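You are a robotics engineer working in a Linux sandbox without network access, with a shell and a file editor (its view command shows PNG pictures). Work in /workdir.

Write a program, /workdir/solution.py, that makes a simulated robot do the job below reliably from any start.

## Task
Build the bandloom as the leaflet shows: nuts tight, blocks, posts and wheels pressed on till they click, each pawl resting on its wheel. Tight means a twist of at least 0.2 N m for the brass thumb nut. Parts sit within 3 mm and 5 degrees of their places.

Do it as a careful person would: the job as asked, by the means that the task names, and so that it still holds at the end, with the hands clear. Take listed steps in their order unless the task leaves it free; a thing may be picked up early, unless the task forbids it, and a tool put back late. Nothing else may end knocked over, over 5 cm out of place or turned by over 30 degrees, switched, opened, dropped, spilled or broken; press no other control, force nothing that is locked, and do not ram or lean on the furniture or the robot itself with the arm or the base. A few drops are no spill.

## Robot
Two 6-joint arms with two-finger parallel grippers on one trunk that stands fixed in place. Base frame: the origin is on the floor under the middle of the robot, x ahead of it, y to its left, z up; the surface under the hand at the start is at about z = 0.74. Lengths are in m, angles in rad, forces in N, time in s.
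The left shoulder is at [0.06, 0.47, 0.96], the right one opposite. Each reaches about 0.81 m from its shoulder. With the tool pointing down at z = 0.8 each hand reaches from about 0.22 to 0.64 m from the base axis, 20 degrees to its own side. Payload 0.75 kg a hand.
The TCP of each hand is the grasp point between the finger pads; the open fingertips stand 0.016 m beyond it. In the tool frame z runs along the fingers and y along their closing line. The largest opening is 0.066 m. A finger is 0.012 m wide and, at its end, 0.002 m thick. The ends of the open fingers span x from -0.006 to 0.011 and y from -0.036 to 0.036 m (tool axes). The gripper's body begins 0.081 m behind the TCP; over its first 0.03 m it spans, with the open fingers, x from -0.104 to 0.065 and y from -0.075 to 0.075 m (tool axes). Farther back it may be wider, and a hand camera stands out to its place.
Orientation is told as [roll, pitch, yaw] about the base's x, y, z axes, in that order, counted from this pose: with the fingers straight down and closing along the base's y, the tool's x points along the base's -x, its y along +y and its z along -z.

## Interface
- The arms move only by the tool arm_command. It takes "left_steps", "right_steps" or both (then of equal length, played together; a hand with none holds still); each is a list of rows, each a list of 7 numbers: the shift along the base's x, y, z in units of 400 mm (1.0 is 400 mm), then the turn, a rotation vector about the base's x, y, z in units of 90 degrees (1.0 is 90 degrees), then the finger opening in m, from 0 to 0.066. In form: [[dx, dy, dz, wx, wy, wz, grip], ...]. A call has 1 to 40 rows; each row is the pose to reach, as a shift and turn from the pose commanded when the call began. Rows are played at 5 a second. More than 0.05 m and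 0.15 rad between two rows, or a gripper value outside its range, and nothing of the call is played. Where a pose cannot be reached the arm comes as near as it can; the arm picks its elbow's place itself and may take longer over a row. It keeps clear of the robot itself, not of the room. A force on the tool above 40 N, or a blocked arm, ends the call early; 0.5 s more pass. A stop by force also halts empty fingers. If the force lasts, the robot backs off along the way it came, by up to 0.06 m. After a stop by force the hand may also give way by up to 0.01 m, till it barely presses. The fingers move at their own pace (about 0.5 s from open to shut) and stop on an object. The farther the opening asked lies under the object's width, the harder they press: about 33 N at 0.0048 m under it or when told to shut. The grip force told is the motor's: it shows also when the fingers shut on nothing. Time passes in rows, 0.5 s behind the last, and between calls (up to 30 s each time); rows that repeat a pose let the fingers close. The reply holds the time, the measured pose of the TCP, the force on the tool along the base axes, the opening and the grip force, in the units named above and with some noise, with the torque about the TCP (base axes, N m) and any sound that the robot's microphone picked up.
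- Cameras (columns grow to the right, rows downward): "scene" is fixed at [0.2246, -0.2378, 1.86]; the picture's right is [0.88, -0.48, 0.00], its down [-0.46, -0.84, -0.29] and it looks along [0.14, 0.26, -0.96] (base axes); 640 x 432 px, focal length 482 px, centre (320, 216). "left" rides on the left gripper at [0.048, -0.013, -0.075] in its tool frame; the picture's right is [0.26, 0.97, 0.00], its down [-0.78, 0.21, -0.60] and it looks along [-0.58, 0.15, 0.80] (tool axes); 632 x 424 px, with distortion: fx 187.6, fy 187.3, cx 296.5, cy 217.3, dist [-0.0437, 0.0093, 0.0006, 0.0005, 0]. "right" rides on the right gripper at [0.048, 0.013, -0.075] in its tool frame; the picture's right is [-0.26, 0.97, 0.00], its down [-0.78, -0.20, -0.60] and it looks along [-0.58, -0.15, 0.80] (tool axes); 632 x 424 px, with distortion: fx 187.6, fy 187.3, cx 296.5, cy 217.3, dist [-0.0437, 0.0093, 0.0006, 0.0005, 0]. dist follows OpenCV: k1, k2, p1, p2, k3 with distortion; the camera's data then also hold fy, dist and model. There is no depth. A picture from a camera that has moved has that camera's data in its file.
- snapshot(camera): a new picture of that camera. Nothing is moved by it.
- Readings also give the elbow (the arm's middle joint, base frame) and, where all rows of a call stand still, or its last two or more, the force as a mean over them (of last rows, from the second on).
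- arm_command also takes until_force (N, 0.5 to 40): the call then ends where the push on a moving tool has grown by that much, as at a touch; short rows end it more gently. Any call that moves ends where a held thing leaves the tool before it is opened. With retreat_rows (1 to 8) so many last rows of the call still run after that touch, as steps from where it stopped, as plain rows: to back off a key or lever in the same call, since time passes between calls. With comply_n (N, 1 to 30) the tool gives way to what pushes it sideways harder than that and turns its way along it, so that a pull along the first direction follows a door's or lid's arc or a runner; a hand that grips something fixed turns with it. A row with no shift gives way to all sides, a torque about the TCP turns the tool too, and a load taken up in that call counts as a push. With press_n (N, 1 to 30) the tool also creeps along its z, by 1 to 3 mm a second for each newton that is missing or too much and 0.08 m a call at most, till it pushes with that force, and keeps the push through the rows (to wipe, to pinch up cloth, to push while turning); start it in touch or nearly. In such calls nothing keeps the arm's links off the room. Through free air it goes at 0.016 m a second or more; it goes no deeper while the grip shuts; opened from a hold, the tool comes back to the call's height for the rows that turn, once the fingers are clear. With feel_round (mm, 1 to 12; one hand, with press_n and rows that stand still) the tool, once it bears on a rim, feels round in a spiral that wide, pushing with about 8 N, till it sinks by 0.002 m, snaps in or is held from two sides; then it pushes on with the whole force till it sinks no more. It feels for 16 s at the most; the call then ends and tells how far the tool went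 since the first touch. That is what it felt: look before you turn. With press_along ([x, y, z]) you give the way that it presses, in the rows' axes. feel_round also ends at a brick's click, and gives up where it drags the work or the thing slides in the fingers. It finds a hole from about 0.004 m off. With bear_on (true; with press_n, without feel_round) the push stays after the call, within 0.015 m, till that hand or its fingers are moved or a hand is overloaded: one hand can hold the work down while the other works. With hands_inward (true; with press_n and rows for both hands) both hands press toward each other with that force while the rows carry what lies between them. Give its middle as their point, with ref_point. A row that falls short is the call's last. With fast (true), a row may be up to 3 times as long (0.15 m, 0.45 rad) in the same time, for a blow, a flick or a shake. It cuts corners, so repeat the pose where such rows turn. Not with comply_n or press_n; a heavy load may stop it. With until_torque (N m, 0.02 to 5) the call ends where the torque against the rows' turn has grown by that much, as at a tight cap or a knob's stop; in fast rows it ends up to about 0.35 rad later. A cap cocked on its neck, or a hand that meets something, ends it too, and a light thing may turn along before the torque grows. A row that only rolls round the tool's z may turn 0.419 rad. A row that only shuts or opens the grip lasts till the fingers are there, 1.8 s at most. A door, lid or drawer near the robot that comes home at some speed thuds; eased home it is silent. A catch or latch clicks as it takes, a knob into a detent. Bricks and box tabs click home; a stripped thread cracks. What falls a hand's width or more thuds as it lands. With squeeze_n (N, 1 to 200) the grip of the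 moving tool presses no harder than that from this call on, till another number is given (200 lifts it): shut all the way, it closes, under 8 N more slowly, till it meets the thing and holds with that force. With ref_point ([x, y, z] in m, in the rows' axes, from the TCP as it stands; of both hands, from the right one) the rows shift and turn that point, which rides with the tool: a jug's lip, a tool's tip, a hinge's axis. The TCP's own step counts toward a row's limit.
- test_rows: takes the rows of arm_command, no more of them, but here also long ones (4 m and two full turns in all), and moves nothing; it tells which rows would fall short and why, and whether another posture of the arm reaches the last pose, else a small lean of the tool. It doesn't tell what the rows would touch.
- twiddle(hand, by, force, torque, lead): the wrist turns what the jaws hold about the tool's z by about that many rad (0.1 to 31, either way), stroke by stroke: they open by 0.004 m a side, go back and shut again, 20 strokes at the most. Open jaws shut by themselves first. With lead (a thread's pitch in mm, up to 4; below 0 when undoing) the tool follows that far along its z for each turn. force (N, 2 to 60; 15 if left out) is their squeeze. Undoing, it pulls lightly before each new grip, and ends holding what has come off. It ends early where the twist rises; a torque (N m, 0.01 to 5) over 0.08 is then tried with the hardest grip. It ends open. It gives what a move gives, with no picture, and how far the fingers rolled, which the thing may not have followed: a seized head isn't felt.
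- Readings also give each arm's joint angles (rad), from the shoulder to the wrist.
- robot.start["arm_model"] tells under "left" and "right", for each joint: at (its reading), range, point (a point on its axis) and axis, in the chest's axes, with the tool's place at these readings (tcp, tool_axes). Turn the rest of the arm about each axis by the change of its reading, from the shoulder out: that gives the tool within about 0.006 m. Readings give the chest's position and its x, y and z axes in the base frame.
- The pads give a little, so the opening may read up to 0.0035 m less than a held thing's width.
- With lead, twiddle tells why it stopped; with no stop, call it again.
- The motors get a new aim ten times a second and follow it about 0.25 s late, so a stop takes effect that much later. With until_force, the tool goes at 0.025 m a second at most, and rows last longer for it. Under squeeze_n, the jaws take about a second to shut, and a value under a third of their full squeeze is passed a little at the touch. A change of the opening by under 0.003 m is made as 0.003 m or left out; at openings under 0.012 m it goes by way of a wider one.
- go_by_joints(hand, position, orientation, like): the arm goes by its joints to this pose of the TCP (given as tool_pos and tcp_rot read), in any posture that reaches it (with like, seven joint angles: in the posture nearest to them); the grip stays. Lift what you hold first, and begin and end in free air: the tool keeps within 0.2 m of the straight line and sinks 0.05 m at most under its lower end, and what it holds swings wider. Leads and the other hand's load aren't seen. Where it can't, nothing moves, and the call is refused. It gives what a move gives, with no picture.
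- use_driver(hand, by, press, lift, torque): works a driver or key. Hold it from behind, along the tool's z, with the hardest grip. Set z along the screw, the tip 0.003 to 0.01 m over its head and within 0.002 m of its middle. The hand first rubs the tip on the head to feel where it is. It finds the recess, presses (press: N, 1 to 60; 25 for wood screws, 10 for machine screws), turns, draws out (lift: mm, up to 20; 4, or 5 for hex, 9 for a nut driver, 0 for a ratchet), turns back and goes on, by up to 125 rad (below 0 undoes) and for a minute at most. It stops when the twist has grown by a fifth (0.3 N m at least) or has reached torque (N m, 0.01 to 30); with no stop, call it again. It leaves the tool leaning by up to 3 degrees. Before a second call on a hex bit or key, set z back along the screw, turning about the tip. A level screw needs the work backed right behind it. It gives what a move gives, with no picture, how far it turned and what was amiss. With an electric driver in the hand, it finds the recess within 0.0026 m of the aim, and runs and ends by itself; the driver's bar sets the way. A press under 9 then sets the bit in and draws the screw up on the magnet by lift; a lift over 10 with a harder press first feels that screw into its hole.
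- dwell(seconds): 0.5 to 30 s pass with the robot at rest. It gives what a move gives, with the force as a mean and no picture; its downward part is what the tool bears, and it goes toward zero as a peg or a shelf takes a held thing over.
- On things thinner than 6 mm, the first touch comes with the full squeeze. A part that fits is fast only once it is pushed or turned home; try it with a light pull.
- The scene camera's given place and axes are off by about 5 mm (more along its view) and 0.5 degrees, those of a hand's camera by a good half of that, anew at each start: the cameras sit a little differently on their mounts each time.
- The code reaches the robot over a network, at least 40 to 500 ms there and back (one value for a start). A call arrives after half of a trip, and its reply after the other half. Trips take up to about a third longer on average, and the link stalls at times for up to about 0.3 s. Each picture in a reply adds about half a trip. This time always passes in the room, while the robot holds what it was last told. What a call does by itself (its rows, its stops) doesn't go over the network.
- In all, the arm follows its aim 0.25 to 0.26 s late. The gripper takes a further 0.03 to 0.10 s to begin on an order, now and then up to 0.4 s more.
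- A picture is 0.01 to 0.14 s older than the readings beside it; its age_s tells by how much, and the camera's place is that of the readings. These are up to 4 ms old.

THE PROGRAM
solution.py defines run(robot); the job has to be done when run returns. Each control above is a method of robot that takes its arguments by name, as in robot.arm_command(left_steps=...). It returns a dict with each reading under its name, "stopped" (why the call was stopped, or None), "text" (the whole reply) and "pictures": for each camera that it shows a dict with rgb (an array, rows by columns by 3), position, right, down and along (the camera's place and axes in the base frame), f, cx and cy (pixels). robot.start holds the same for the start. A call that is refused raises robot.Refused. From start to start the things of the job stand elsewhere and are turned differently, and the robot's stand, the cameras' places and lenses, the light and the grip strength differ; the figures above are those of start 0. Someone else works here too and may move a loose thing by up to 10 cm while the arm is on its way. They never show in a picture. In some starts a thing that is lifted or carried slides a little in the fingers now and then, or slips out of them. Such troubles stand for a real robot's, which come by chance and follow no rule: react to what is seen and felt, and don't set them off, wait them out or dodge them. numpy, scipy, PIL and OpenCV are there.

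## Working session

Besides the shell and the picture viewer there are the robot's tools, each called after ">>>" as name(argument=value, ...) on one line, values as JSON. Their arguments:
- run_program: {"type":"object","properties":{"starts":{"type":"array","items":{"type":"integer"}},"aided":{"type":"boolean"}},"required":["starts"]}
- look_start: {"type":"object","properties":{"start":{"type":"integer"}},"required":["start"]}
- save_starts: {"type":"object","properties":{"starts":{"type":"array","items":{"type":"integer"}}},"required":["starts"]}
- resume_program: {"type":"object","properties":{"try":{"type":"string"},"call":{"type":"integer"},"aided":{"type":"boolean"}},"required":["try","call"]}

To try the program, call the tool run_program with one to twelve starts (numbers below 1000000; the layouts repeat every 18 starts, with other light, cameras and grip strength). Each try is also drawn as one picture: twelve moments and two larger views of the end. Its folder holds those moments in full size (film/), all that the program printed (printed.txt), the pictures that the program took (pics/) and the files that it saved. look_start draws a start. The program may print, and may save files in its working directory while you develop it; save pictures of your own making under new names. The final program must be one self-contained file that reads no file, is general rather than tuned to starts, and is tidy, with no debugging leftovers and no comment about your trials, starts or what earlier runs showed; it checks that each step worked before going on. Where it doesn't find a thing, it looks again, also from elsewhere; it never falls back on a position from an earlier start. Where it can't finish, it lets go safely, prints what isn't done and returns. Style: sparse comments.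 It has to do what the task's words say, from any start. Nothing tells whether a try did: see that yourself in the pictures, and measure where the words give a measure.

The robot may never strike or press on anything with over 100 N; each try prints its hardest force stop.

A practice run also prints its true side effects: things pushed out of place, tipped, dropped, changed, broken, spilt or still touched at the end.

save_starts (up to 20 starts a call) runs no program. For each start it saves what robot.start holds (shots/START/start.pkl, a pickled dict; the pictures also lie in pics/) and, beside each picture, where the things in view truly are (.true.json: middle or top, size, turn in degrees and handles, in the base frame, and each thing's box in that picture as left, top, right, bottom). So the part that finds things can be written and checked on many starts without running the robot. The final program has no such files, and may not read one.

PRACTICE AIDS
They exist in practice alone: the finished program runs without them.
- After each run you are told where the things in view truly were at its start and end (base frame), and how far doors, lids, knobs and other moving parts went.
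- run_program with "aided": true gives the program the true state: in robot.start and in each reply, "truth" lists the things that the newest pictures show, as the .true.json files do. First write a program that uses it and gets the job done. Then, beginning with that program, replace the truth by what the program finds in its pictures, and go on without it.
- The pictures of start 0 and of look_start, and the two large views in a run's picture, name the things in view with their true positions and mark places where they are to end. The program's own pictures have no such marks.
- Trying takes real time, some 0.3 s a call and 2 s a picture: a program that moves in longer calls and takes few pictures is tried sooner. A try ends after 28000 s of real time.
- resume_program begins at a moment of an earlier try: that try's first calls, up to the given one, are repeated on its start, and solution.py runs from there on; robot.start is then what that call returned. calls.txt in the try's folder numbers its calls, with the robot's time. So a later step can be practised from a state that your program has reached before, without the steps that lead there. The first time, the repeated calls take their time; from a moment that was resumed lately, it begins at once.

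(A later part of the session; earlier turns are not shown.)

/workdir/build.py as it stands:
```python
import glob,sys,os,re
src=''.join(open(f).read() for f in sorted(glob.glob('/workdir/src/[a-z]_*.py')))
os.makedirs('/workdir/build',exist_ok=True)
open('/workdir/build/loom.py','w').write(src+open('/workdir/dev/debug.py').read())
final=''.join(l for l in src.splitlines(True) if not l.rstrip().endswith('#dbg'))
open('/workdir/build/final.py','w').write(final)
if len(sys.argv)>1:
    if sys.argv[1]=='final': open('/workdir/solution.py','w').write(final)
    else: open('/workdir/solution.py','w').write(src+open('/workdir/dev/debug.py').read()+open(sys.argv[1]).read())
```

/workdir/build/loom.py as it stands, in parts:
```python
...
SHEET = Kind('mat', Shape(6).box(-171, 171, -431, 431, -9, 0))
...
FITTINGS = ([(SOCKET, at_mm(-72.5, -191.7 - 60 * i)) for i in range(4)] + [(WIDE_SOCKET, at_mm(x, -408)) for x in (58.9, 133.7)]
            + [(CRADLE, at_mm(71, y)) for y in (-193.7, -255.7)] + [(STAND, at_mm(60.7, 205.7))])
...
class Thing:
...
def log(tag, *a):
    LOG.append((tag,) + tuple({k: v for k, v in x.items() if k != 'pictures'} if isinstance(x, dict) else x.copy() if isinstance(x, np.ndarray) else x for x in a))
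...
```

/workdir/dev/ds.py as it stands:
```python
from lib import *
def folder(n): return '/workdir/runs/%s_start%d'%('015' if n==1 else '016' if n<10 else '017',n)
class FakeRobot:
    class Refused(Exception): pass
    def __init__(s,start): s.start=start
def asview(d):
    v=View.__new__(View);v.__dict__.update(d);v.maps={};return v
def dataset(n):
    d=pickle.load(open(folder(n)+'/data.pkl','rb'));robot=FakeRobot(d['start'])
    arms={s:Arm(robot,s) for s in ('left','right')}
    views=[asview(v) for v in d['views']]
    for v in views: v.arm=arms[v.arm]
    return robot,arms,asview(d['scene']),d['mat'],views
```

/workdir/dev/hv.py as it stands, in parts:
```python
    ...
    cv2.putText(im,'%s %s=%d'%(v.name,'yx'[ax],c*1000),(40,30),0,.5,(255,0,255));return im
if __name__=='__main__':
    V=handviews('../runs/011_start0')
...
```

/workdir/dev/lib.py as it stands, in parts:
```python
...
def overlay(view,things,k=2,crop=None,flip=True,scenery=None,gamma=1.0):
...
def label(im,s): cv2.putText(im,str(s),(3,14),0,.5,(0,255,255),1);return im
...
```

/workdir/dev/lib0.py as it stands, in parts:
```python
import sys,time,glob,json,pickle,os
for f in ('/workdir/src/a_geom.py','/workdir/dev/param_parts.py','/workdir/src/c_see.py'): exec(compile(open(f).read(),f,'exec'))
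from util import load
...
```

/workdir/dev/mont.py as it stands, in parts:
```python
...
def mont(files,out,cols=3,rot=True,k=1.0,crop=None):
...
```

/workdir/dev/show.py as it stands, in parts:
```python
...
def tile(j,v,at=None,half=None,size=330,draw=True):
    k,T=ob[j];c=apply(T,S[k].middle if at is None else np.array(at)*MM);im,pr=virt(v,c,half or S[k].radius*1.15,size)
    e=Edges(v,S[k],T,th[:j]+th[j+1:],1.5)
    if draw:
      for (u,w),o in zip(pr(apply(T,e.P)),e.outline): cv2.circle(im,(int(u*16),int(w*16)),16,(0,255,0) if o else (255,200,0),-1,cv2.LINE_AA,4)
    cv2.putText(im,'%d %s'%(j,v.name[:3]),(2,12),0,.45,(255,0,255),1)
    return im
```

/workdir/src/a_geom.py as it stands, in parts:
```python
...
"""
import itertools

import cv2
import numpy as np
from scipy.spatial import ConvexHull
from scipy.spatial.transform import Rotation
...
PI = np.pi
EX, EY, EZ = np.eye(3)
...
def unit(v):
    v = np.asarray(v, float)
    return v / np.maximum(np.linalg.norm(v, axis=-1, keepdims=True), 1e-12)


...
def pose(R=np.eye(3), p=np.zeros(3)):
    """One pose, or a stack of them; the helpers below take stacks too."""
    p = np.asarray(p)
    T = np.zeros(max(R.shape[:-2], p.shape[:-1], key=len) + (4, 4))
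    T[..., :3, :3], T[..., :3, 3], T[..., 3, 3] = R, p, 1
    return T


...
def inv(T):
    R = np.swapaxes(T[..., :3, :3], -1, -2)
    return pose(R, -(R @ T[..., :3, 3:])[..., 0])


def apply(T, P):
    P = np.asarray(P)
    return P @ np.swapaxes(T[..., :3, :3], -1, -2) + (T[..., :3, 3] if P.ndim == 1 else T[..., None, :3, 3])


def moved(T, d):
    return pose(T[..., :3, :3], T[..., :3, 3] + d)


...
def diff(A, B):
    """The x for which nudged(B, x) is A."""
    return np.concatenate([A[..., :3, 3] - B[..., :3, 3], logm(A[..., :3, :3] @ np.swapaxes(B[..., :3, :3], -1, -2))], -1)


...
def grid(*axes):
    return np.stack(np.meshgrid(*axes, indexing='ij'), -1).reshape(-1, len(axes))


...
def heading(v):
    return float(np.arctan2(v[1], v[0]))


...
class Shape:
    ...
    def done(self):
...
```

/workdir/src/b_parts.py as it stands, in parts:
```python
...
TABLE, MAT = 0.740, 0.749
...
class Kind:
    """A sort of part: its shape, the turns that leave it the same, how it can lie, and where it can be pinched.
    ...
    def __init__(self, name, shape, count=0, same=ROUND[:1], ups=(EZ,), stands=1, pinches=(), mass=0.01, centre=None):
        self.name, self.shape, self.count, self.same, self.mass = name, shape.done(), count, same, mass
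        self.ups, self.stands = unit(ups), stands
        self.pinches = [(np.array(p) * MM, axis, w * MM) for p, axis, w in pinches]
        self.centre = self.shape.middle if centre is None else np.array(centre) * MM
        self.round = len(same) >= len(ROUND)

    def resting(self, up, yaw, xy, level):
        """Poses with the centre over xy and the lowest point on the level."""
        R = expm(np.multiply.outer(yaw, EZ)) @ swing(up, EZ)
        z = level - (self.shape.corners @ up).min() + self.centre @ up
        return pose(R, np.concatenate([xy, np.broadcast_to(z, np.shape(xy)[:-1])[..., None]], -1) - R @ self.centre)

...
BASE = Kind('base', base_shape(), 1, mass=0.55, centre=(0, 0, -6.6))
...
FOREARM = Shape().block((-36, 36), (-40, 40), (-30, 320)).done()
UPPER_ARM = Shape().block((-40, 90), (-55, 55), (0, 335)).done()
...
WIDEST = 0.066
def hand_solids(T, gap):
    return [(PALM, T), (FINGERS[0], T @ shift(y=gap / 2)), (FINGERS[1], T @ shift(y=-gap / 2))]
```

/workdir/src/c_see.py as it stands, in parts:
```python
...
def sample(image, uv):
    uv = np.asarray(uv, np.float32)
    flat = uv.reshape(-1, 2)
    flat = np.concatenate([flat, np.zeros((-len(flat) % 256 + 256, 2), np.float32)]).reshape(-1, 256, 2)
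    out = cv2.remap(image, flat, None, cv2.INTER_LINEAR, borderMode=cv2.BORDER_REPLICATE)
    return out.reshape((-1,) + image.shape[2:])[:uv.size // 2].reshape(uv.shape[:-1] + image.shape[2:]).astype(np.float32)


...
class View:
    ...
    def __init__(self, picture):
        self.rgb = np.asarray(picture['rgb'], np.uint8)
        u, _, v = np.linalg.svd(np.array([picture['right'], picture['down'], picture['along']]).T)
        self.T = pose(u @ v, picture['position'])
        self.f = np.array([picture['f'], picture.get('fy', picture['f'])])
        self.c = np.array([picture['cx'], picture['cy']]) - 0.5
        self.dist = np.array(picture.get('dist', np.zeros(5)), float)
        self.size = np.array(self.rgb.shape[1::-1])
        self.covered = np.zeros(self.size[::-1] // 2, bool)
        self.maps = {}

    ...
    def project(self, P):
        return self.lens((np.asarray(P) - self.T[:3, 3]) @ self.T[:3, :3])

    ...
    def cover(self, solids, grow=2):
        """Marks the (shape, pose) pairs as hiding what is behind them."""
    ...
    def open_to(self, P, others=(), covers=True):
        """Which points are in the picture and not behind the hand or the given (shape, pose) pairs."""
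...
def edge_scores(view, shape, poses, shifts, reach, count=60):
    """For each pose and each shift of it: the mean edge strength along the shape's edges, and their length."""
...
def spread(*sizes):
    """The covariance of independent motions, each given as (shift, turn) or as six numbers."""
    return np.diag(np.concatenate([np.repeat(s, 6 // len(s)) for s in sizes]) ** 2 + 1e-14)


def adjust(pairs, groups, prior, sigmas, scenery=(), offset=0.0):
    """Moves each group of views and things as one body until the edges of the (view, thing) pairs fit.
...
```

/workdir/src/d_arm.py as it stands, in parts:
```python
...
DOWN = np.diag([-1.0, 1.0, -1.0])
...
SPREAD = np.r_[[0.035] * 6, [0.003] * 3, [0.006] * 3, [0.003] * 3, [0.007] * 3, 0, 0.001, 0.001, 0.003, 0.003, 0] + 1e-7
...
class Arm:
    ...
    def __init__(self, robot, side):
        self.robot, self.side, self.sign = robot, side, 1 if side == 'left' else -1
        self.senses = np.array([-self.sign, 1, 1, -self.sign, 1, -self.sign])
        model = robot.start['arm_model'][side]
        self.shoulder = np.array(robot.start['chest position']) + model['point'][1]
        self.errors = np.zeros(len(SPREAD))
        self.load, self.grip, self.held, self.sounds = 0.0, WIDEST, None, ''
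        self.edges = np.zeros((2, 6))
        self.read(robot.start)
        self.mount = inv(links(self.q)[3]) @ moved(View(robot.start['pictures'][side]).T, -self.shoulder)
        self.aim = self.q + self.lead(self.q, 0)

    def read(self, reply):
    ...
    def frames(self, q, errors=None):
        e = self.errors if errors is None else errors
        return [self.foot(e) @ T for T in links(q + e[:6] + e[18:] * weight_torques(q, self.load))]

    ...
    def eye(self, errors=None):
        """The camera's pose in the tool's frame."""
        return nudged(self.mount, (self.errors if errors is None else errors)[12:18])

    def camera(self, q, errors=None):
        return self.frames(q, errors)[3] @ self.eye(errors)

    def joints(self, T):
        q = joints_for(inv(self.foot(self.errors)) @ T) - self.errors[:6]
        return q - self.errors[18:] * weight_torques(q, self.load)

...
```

View /tmp/a.png

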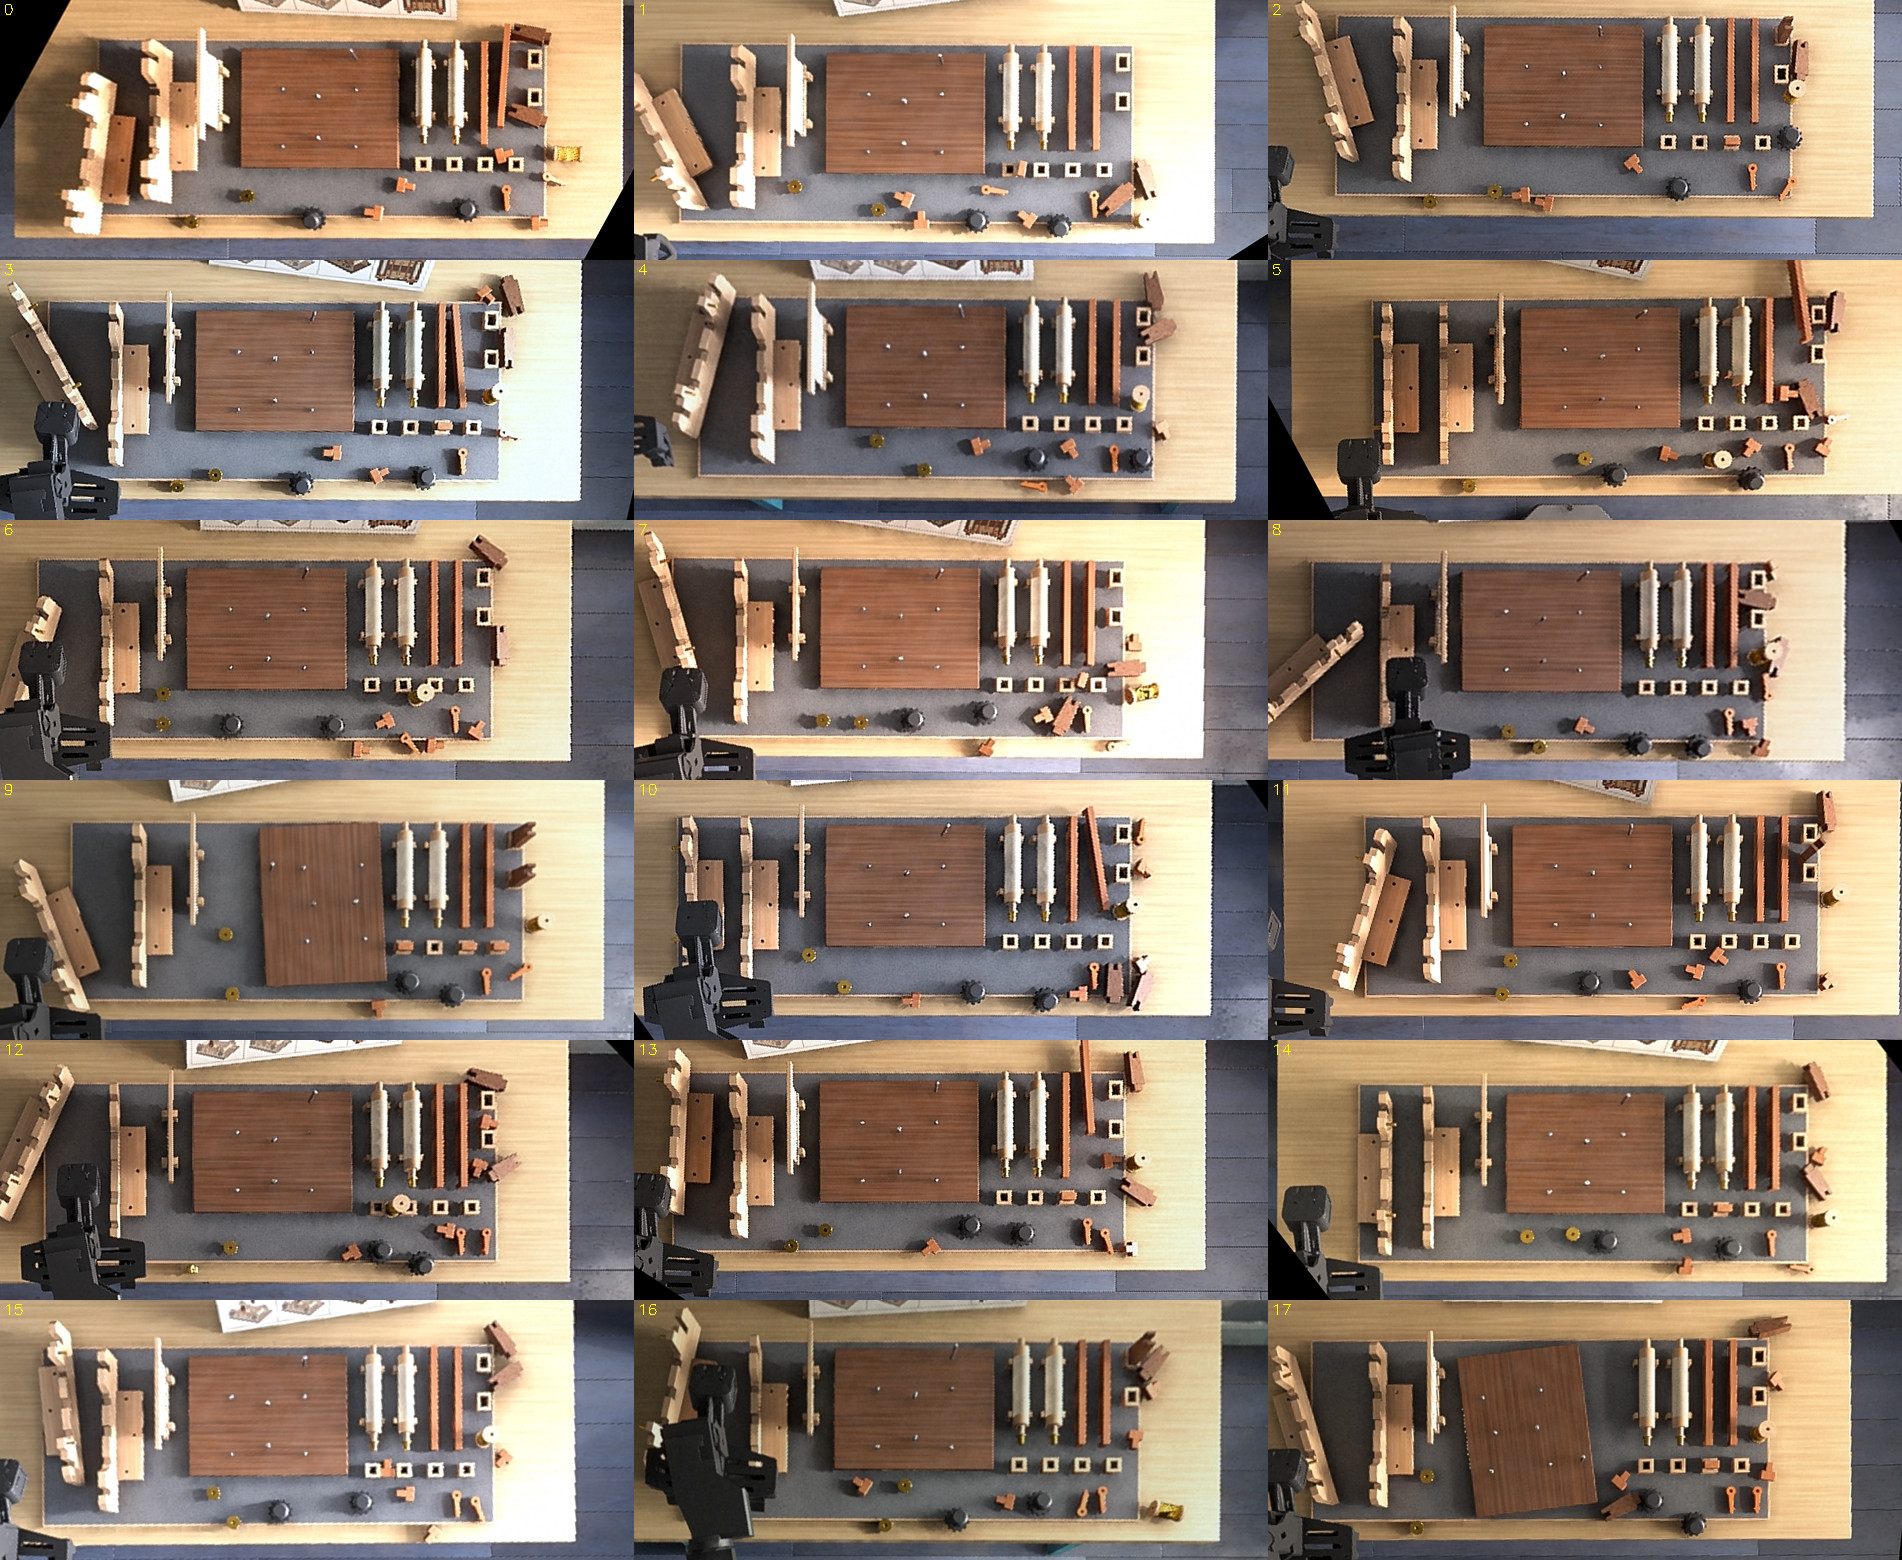

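```bash
cd /workdir/dev && python - <<'EOF'
from ds import *
r,arms,scene,mat,views=dataset(7)
m=Thing(SHEET,mat)
th=[m]+[Thing(k,mat@T) for k,T in FITTINGS]
mont([label(overlay(v,th,1),'%d %s'%(i,v.arm.side)) for i,v in enumerate(views[:12])],'/tmp/a.png',3)
EOF
```

```text
(no output)
```

View /tmp/a.png

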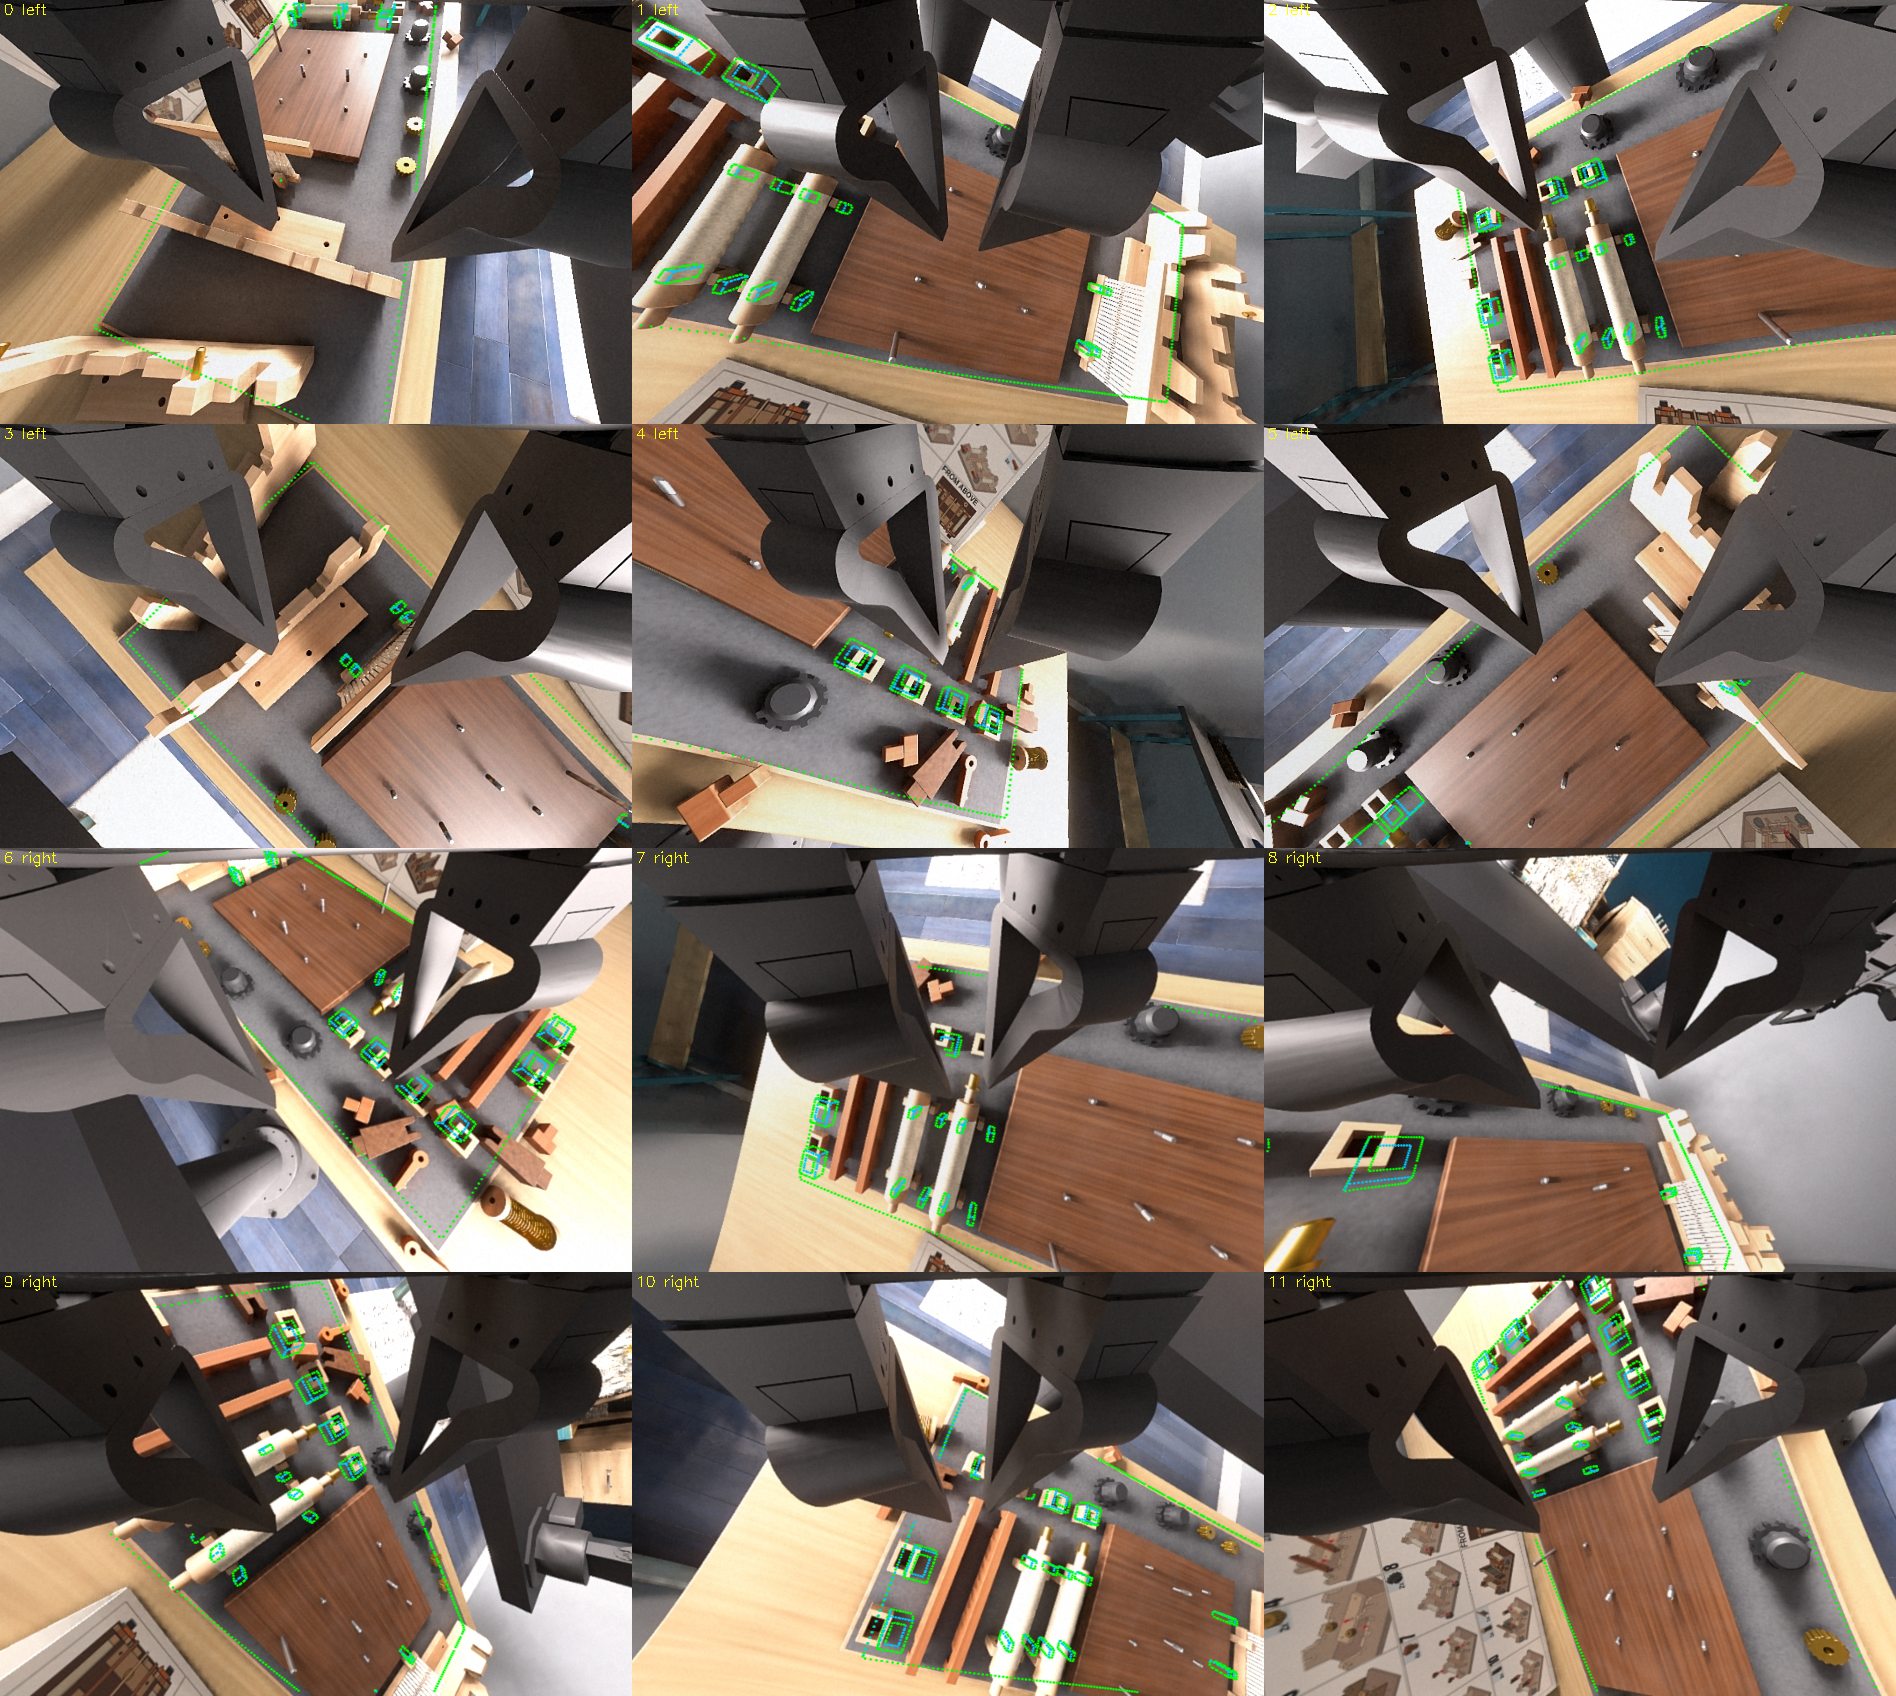

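```bash
cd /workdir && cat > src/e_calibrate.py <<'EOF'


# ---------------------------------------------------------------- calibration

WOBBLE = (0.0005, 0.003)


def tones(rgb):
    """Redness against blue and against green, and brightness."""
    r, g, b = np.moveaxis(np.log(rgb + np.float32(8)), -1, 0)
    return np.stack([r - b, r - g, (r + g + b) / 3], -1)


def fit_mount(arm, views):
    """Finds how the camera sits on the hand from the fingers in its pictures."""
    copies, pairs = [copy.copy(v) for v in views], []
    for v in copies:
        v.T = arm.mount
        for shape, T in hand_solids(np.eye(4), v.gap)[1:]:
            finger = Thing(Kind('finger', shape), T)
            finger.in_hand = True
            pairs.append((v, finger))
    adjust(pairs, [copies], spread((0.003, 0.007)), (8, 6, 5, 4, 3, 2, 2, 1.5, 1))
    arm.errors[12:18] = arm.usual[12:18] = diff(copies[0].T, arm.mount)


def sensitivity(arm, views):
    """How the views' poses change with each of the arm's errors."""
    q = np.array([v.q for v in views])
    T = arm.camera(q)
    return np.stack([diff(arm.camera(q, arm.errors + d), T).ravel() * 1e4 for d in np.eye(len(SPREAD)) * 1e-4], 1)


def align_roughly(arm, views, scene, mat, base):
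    """Fits the arm's errors so that its pictures, laid out on the table, are like the scene camera's."""
    cell, shape = 0.006, (72, 176)
    ground = apply(mat.T, (grid(*map(np.arange, shape), [0]) - (35.5, 87.5, 0)) * cell)
    for thing in (mat, base):
        inside = (abs(apply(inv(thing.T), ground)[:, :2]) < thing.shape.hi[:2]).all(1)
        ground[:, 2] = np.where(inside, thing.T[2, 3], TABLE if thing is mat else ground[:, 2])
    model, known = tones(sample(scene.rgb, scene.project(ground))), scene.open_to(ground)
    loose = SPREAD + 0.015 * np.isin(np.arange(len(SPREAD)), (6, 7, 11))
    for blur in (4, 4, 4, 3, 3, 3, 2, 2, 2, 1.4, 1.4, 1, 1, 1):
        H, b = np.diag(loose ** -2), (arm.usual - arm.errors) / loose ** 2
        for v, J in zip(views, sensitivity(arm, views).reshape(len(views), 6, -1)):
            v.T = arm.camera(v.q)
            ray = ground - v.T[:3, 3]
            seen = (known & v.open_to(ground) & (unit(ray) @ v.T[:3, 2] > 0.35)) * unit(ray)[:, 2] ** 2
            layers = np.c_[tones(sample(v.rgb, v.project(ground))), model, np.ones(len(ground))] * seen[:, None]
            layers = cv2.GaussianBlur(layers.reshape(shape + (7,)).astype(np.float32), (0, 0), blur)
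            layers = layers[..., :6] / (layers[..., 6:] + 1e-6)
            layers -= np.average(layers.reshape(-1, 6), 0, seen + 1e-9)
            layers *= np.tile((1, 1, 0.6), 2) / np.sqrt(np.average(layers.reshape(-1, 6) ** 2, 0, seen + 1e-9) + 1e-4)
            i = np.flatnonzero(seen)[::3]
            slope = np.stack(np.gradient(layers[..., :3] + layers[..., 3:], 2 * cell, axis=(0, 1)), -1).reshape(-1, 3, 2)[i] @ mat.T[:3, :2].T
            slope[..., 2] = -(slope * ray[i, None]).sum(-1) / ray[i, 2:]
            A = np.concatenate([slope, np.cross(ray[i, None], slope)], -1).reshape(-1, 6)
            r = (layers[..., :3] - layers[..., 3:]).reshape(-1, 3)[i]
            w = np.repeat(seen[i] / (0.15 + (r * r).sum(1)), 3) * 0.3 / blur ** 2
            H += J.T @ (A.T * w) @ A @ J
            b += J.T @ A.T @ (w * r.ravel())
        arm.errors += 1.3 * np.linalg.solve(H, b)
    for v in views:
        v.T = arm.camera(v.q)


def calibrate(arms, views, scene, marks, scenery, sigmas):
    """Fits the arms' errors, the views and the level groups of things in `marks` to one another."""
    owned = [[v for v in views if v.arm is arm] for arm in arms]
    models = [sensitivity(arm, own) for arm, own in zip(arms, owned)]
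    priors = [(J * SPREAD ** 2) @ J.T + spread(*[WOBBLE] * len(own)) for J, own in zip(models, owned)]
    offsets = [np.concatenate([diff(v.T, arm.camera(v.q)) for v in own]) + J @ (arm.errors - arm.usual)
               for arm, own, J in zip(arms, owned, models)]
    prior = block_diag(*priors, spread((0.006, 0.01), *[(0.02, 0.02, 0.0002, 0.0005, 0.0005, 0.05)] * len(marks)))
    offset = np.concatenate(offsets + [diff(scene.T, scene.told), np.zeros(6 * len(marks))])
    views = sum(owned, []) + [scene]
    pairs = [(v, t) for v in views for group in marks for t in group]
    x, _, fits = adjust(pairs, [[v] for v in views] + marks, prior, sigmas, scenery, offset)
    for arm, J, C, part in zip(arms, models, priors, np.split(x, np.cumsum([len(J) for J in models]))):
        arm.errors = arm.usual + SPREAD ** 2 * (J.T @ np.linalg.solve(C, part))
    return fits
EOF
python - <<'EOF'
import re
p='/workdir/src/a_geom.py';s=open(p).read()
s=s.replace("import itertools\n","import copy\nimport itertools\n").replace("from scipy.spatial import ConvexHull","from scipy.linalg import block_diag\nfrom scipy.spatial import ConvexHull");open(p,'w').write(s)
p='/workdir/src/d_arm.py';s=open(p).read()
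s=s.replace("self.errors = np.zeros(len(SPREAD))","self.errors, self.usual = np.zeros((2, len(SPREAD)))");open(p,'w').write(s)
p='/workdir/src/c_see.py';s=open(p).read()
s=s.replace("self.T = pose(u @ v, picture['position'])","self.T = self.told = pose(u @ v, picture['position'])");open(p,'w').write(s)
p='/workdir/src/b_parts.py';s=open(p).read()
s=s.replace("self.name, self.shape, self.count, self.same, self.mass = name, shape.done(), count, same, mass","self.name, self.shape, self.count, self.same, self.mass = name, shape.done(), count, same, mass");open(p,'w').write(s)
EOF
python build.py && cd dev && cat > t_cal.py <<'EOF'
from ds import *
def first(n):
    r,arms,scene,matT,views=dataset(n);scene.told=scene.T
    arms=list(arms.values())
    for a in arms:
        q=a.joints(pose(DOWN, (0.25, 0.5 * a.sign, 1.1)));F=a.frames(q)
        scene.cover(hand_solids(F[3],WIDEST)+[(FOREARM,F[1]),(UPPER_ARM,F[0])],6)
    mat=Thing(SHEET,matT,True);fit=[Thing(k,matT@T,True) for k,T in FITTINGS]
    G=grid(np.arange(-.09,.1,.03),np.arange(-.15,.16,.03),np.arange(0,PI,.03))
    P=BASE.resting(EZ,G[:,2],apply(mat.T,G*(1,1,0))[:,:2],MAT);S=grid(*[np.arange(-.015,.0151,.005)]*2,[0])
    s,l=edge_scores(scene,BASE.shape,P,S,2,100);i,j=np.unravel_index(s.argmax(),s.shape);base=Thing(BASE,moved(P[i],S[j]))
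    adjust([(scene,base)],[[base]],spread((.02,.02,1e-4,1e-4,1e-4,.05)),(3,2,1.5,1))
    return arms,scene,mat,fit,base,views
if __name__=='__main__':
  for n in map(int,sys.argv[1:]):
    t0=time.process_time()
    arms,scene,mat,fit,base,views=first(n);t1=time.process_time()
    for a in arms:
        own=[v for v in views if v.arm is a]
        fit_mount(a,own[:6]);align_roughly(a,own[:6],scene,mat,base)
        for v in own: v.T=a.camera(v.q)
    t2=time.process_time()
    print(n,base.T[:3,3],np.degrees(heading(base.T[:3,0])).round(),'%.1f %.1f'%(t1-t0,t2-t1),[a.errors[12:18]*1e3 for a in arms])
    mont([label(overlay(v,[mat,base]+fit,1),'%d %s'%(i,v.arm.side)) for i,v in enumerate(views[:12])],'/tmp/a%d.png'%n,3)
EOF
python t_cal.py 7 0 11 17
```

```text
7 [0.538  0.2089 0.7623] 88.0 2.4 2.3 [array([ 2.9957, -2.0135, -0.7227,  1.876 , -7.7632, -3.6363]), array([ 1.3113,  0.8943, -0.6281, -0.8304,  0.7158, -2.1859])]
0 [0.5311 0.1035 0.7623] 89.0 1.8 2.5 [array([ 0.4764, -0.592 ,  0.6829,  0.815 ,  0.1129,  8.4275]), array([ -3.1928,   0.3894,   8.5782,   3.0878, -14.8013,   7.7943])]
11 [0.536  0.0963 0.7623] 90.0 1.7 2.6 [array([ 1.1336, -2.1846, -1.1975, -6.2983, -4.654 ,  1.4098]), array([ 0.8371,  3.6533,  3.1749, -0.5454, -7.9686,  0.2784])]
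17 [0.4874 0.2228 0.7623] 7.0 1.9 2.5 [array([  5.4934,  -4.4672,   6.5789,  -6.9413, -13.2199,   2.3661]), array([ 2.2436,  1.3424,  3.1765, -0.7409,  0.7509,  8.0369])]
```

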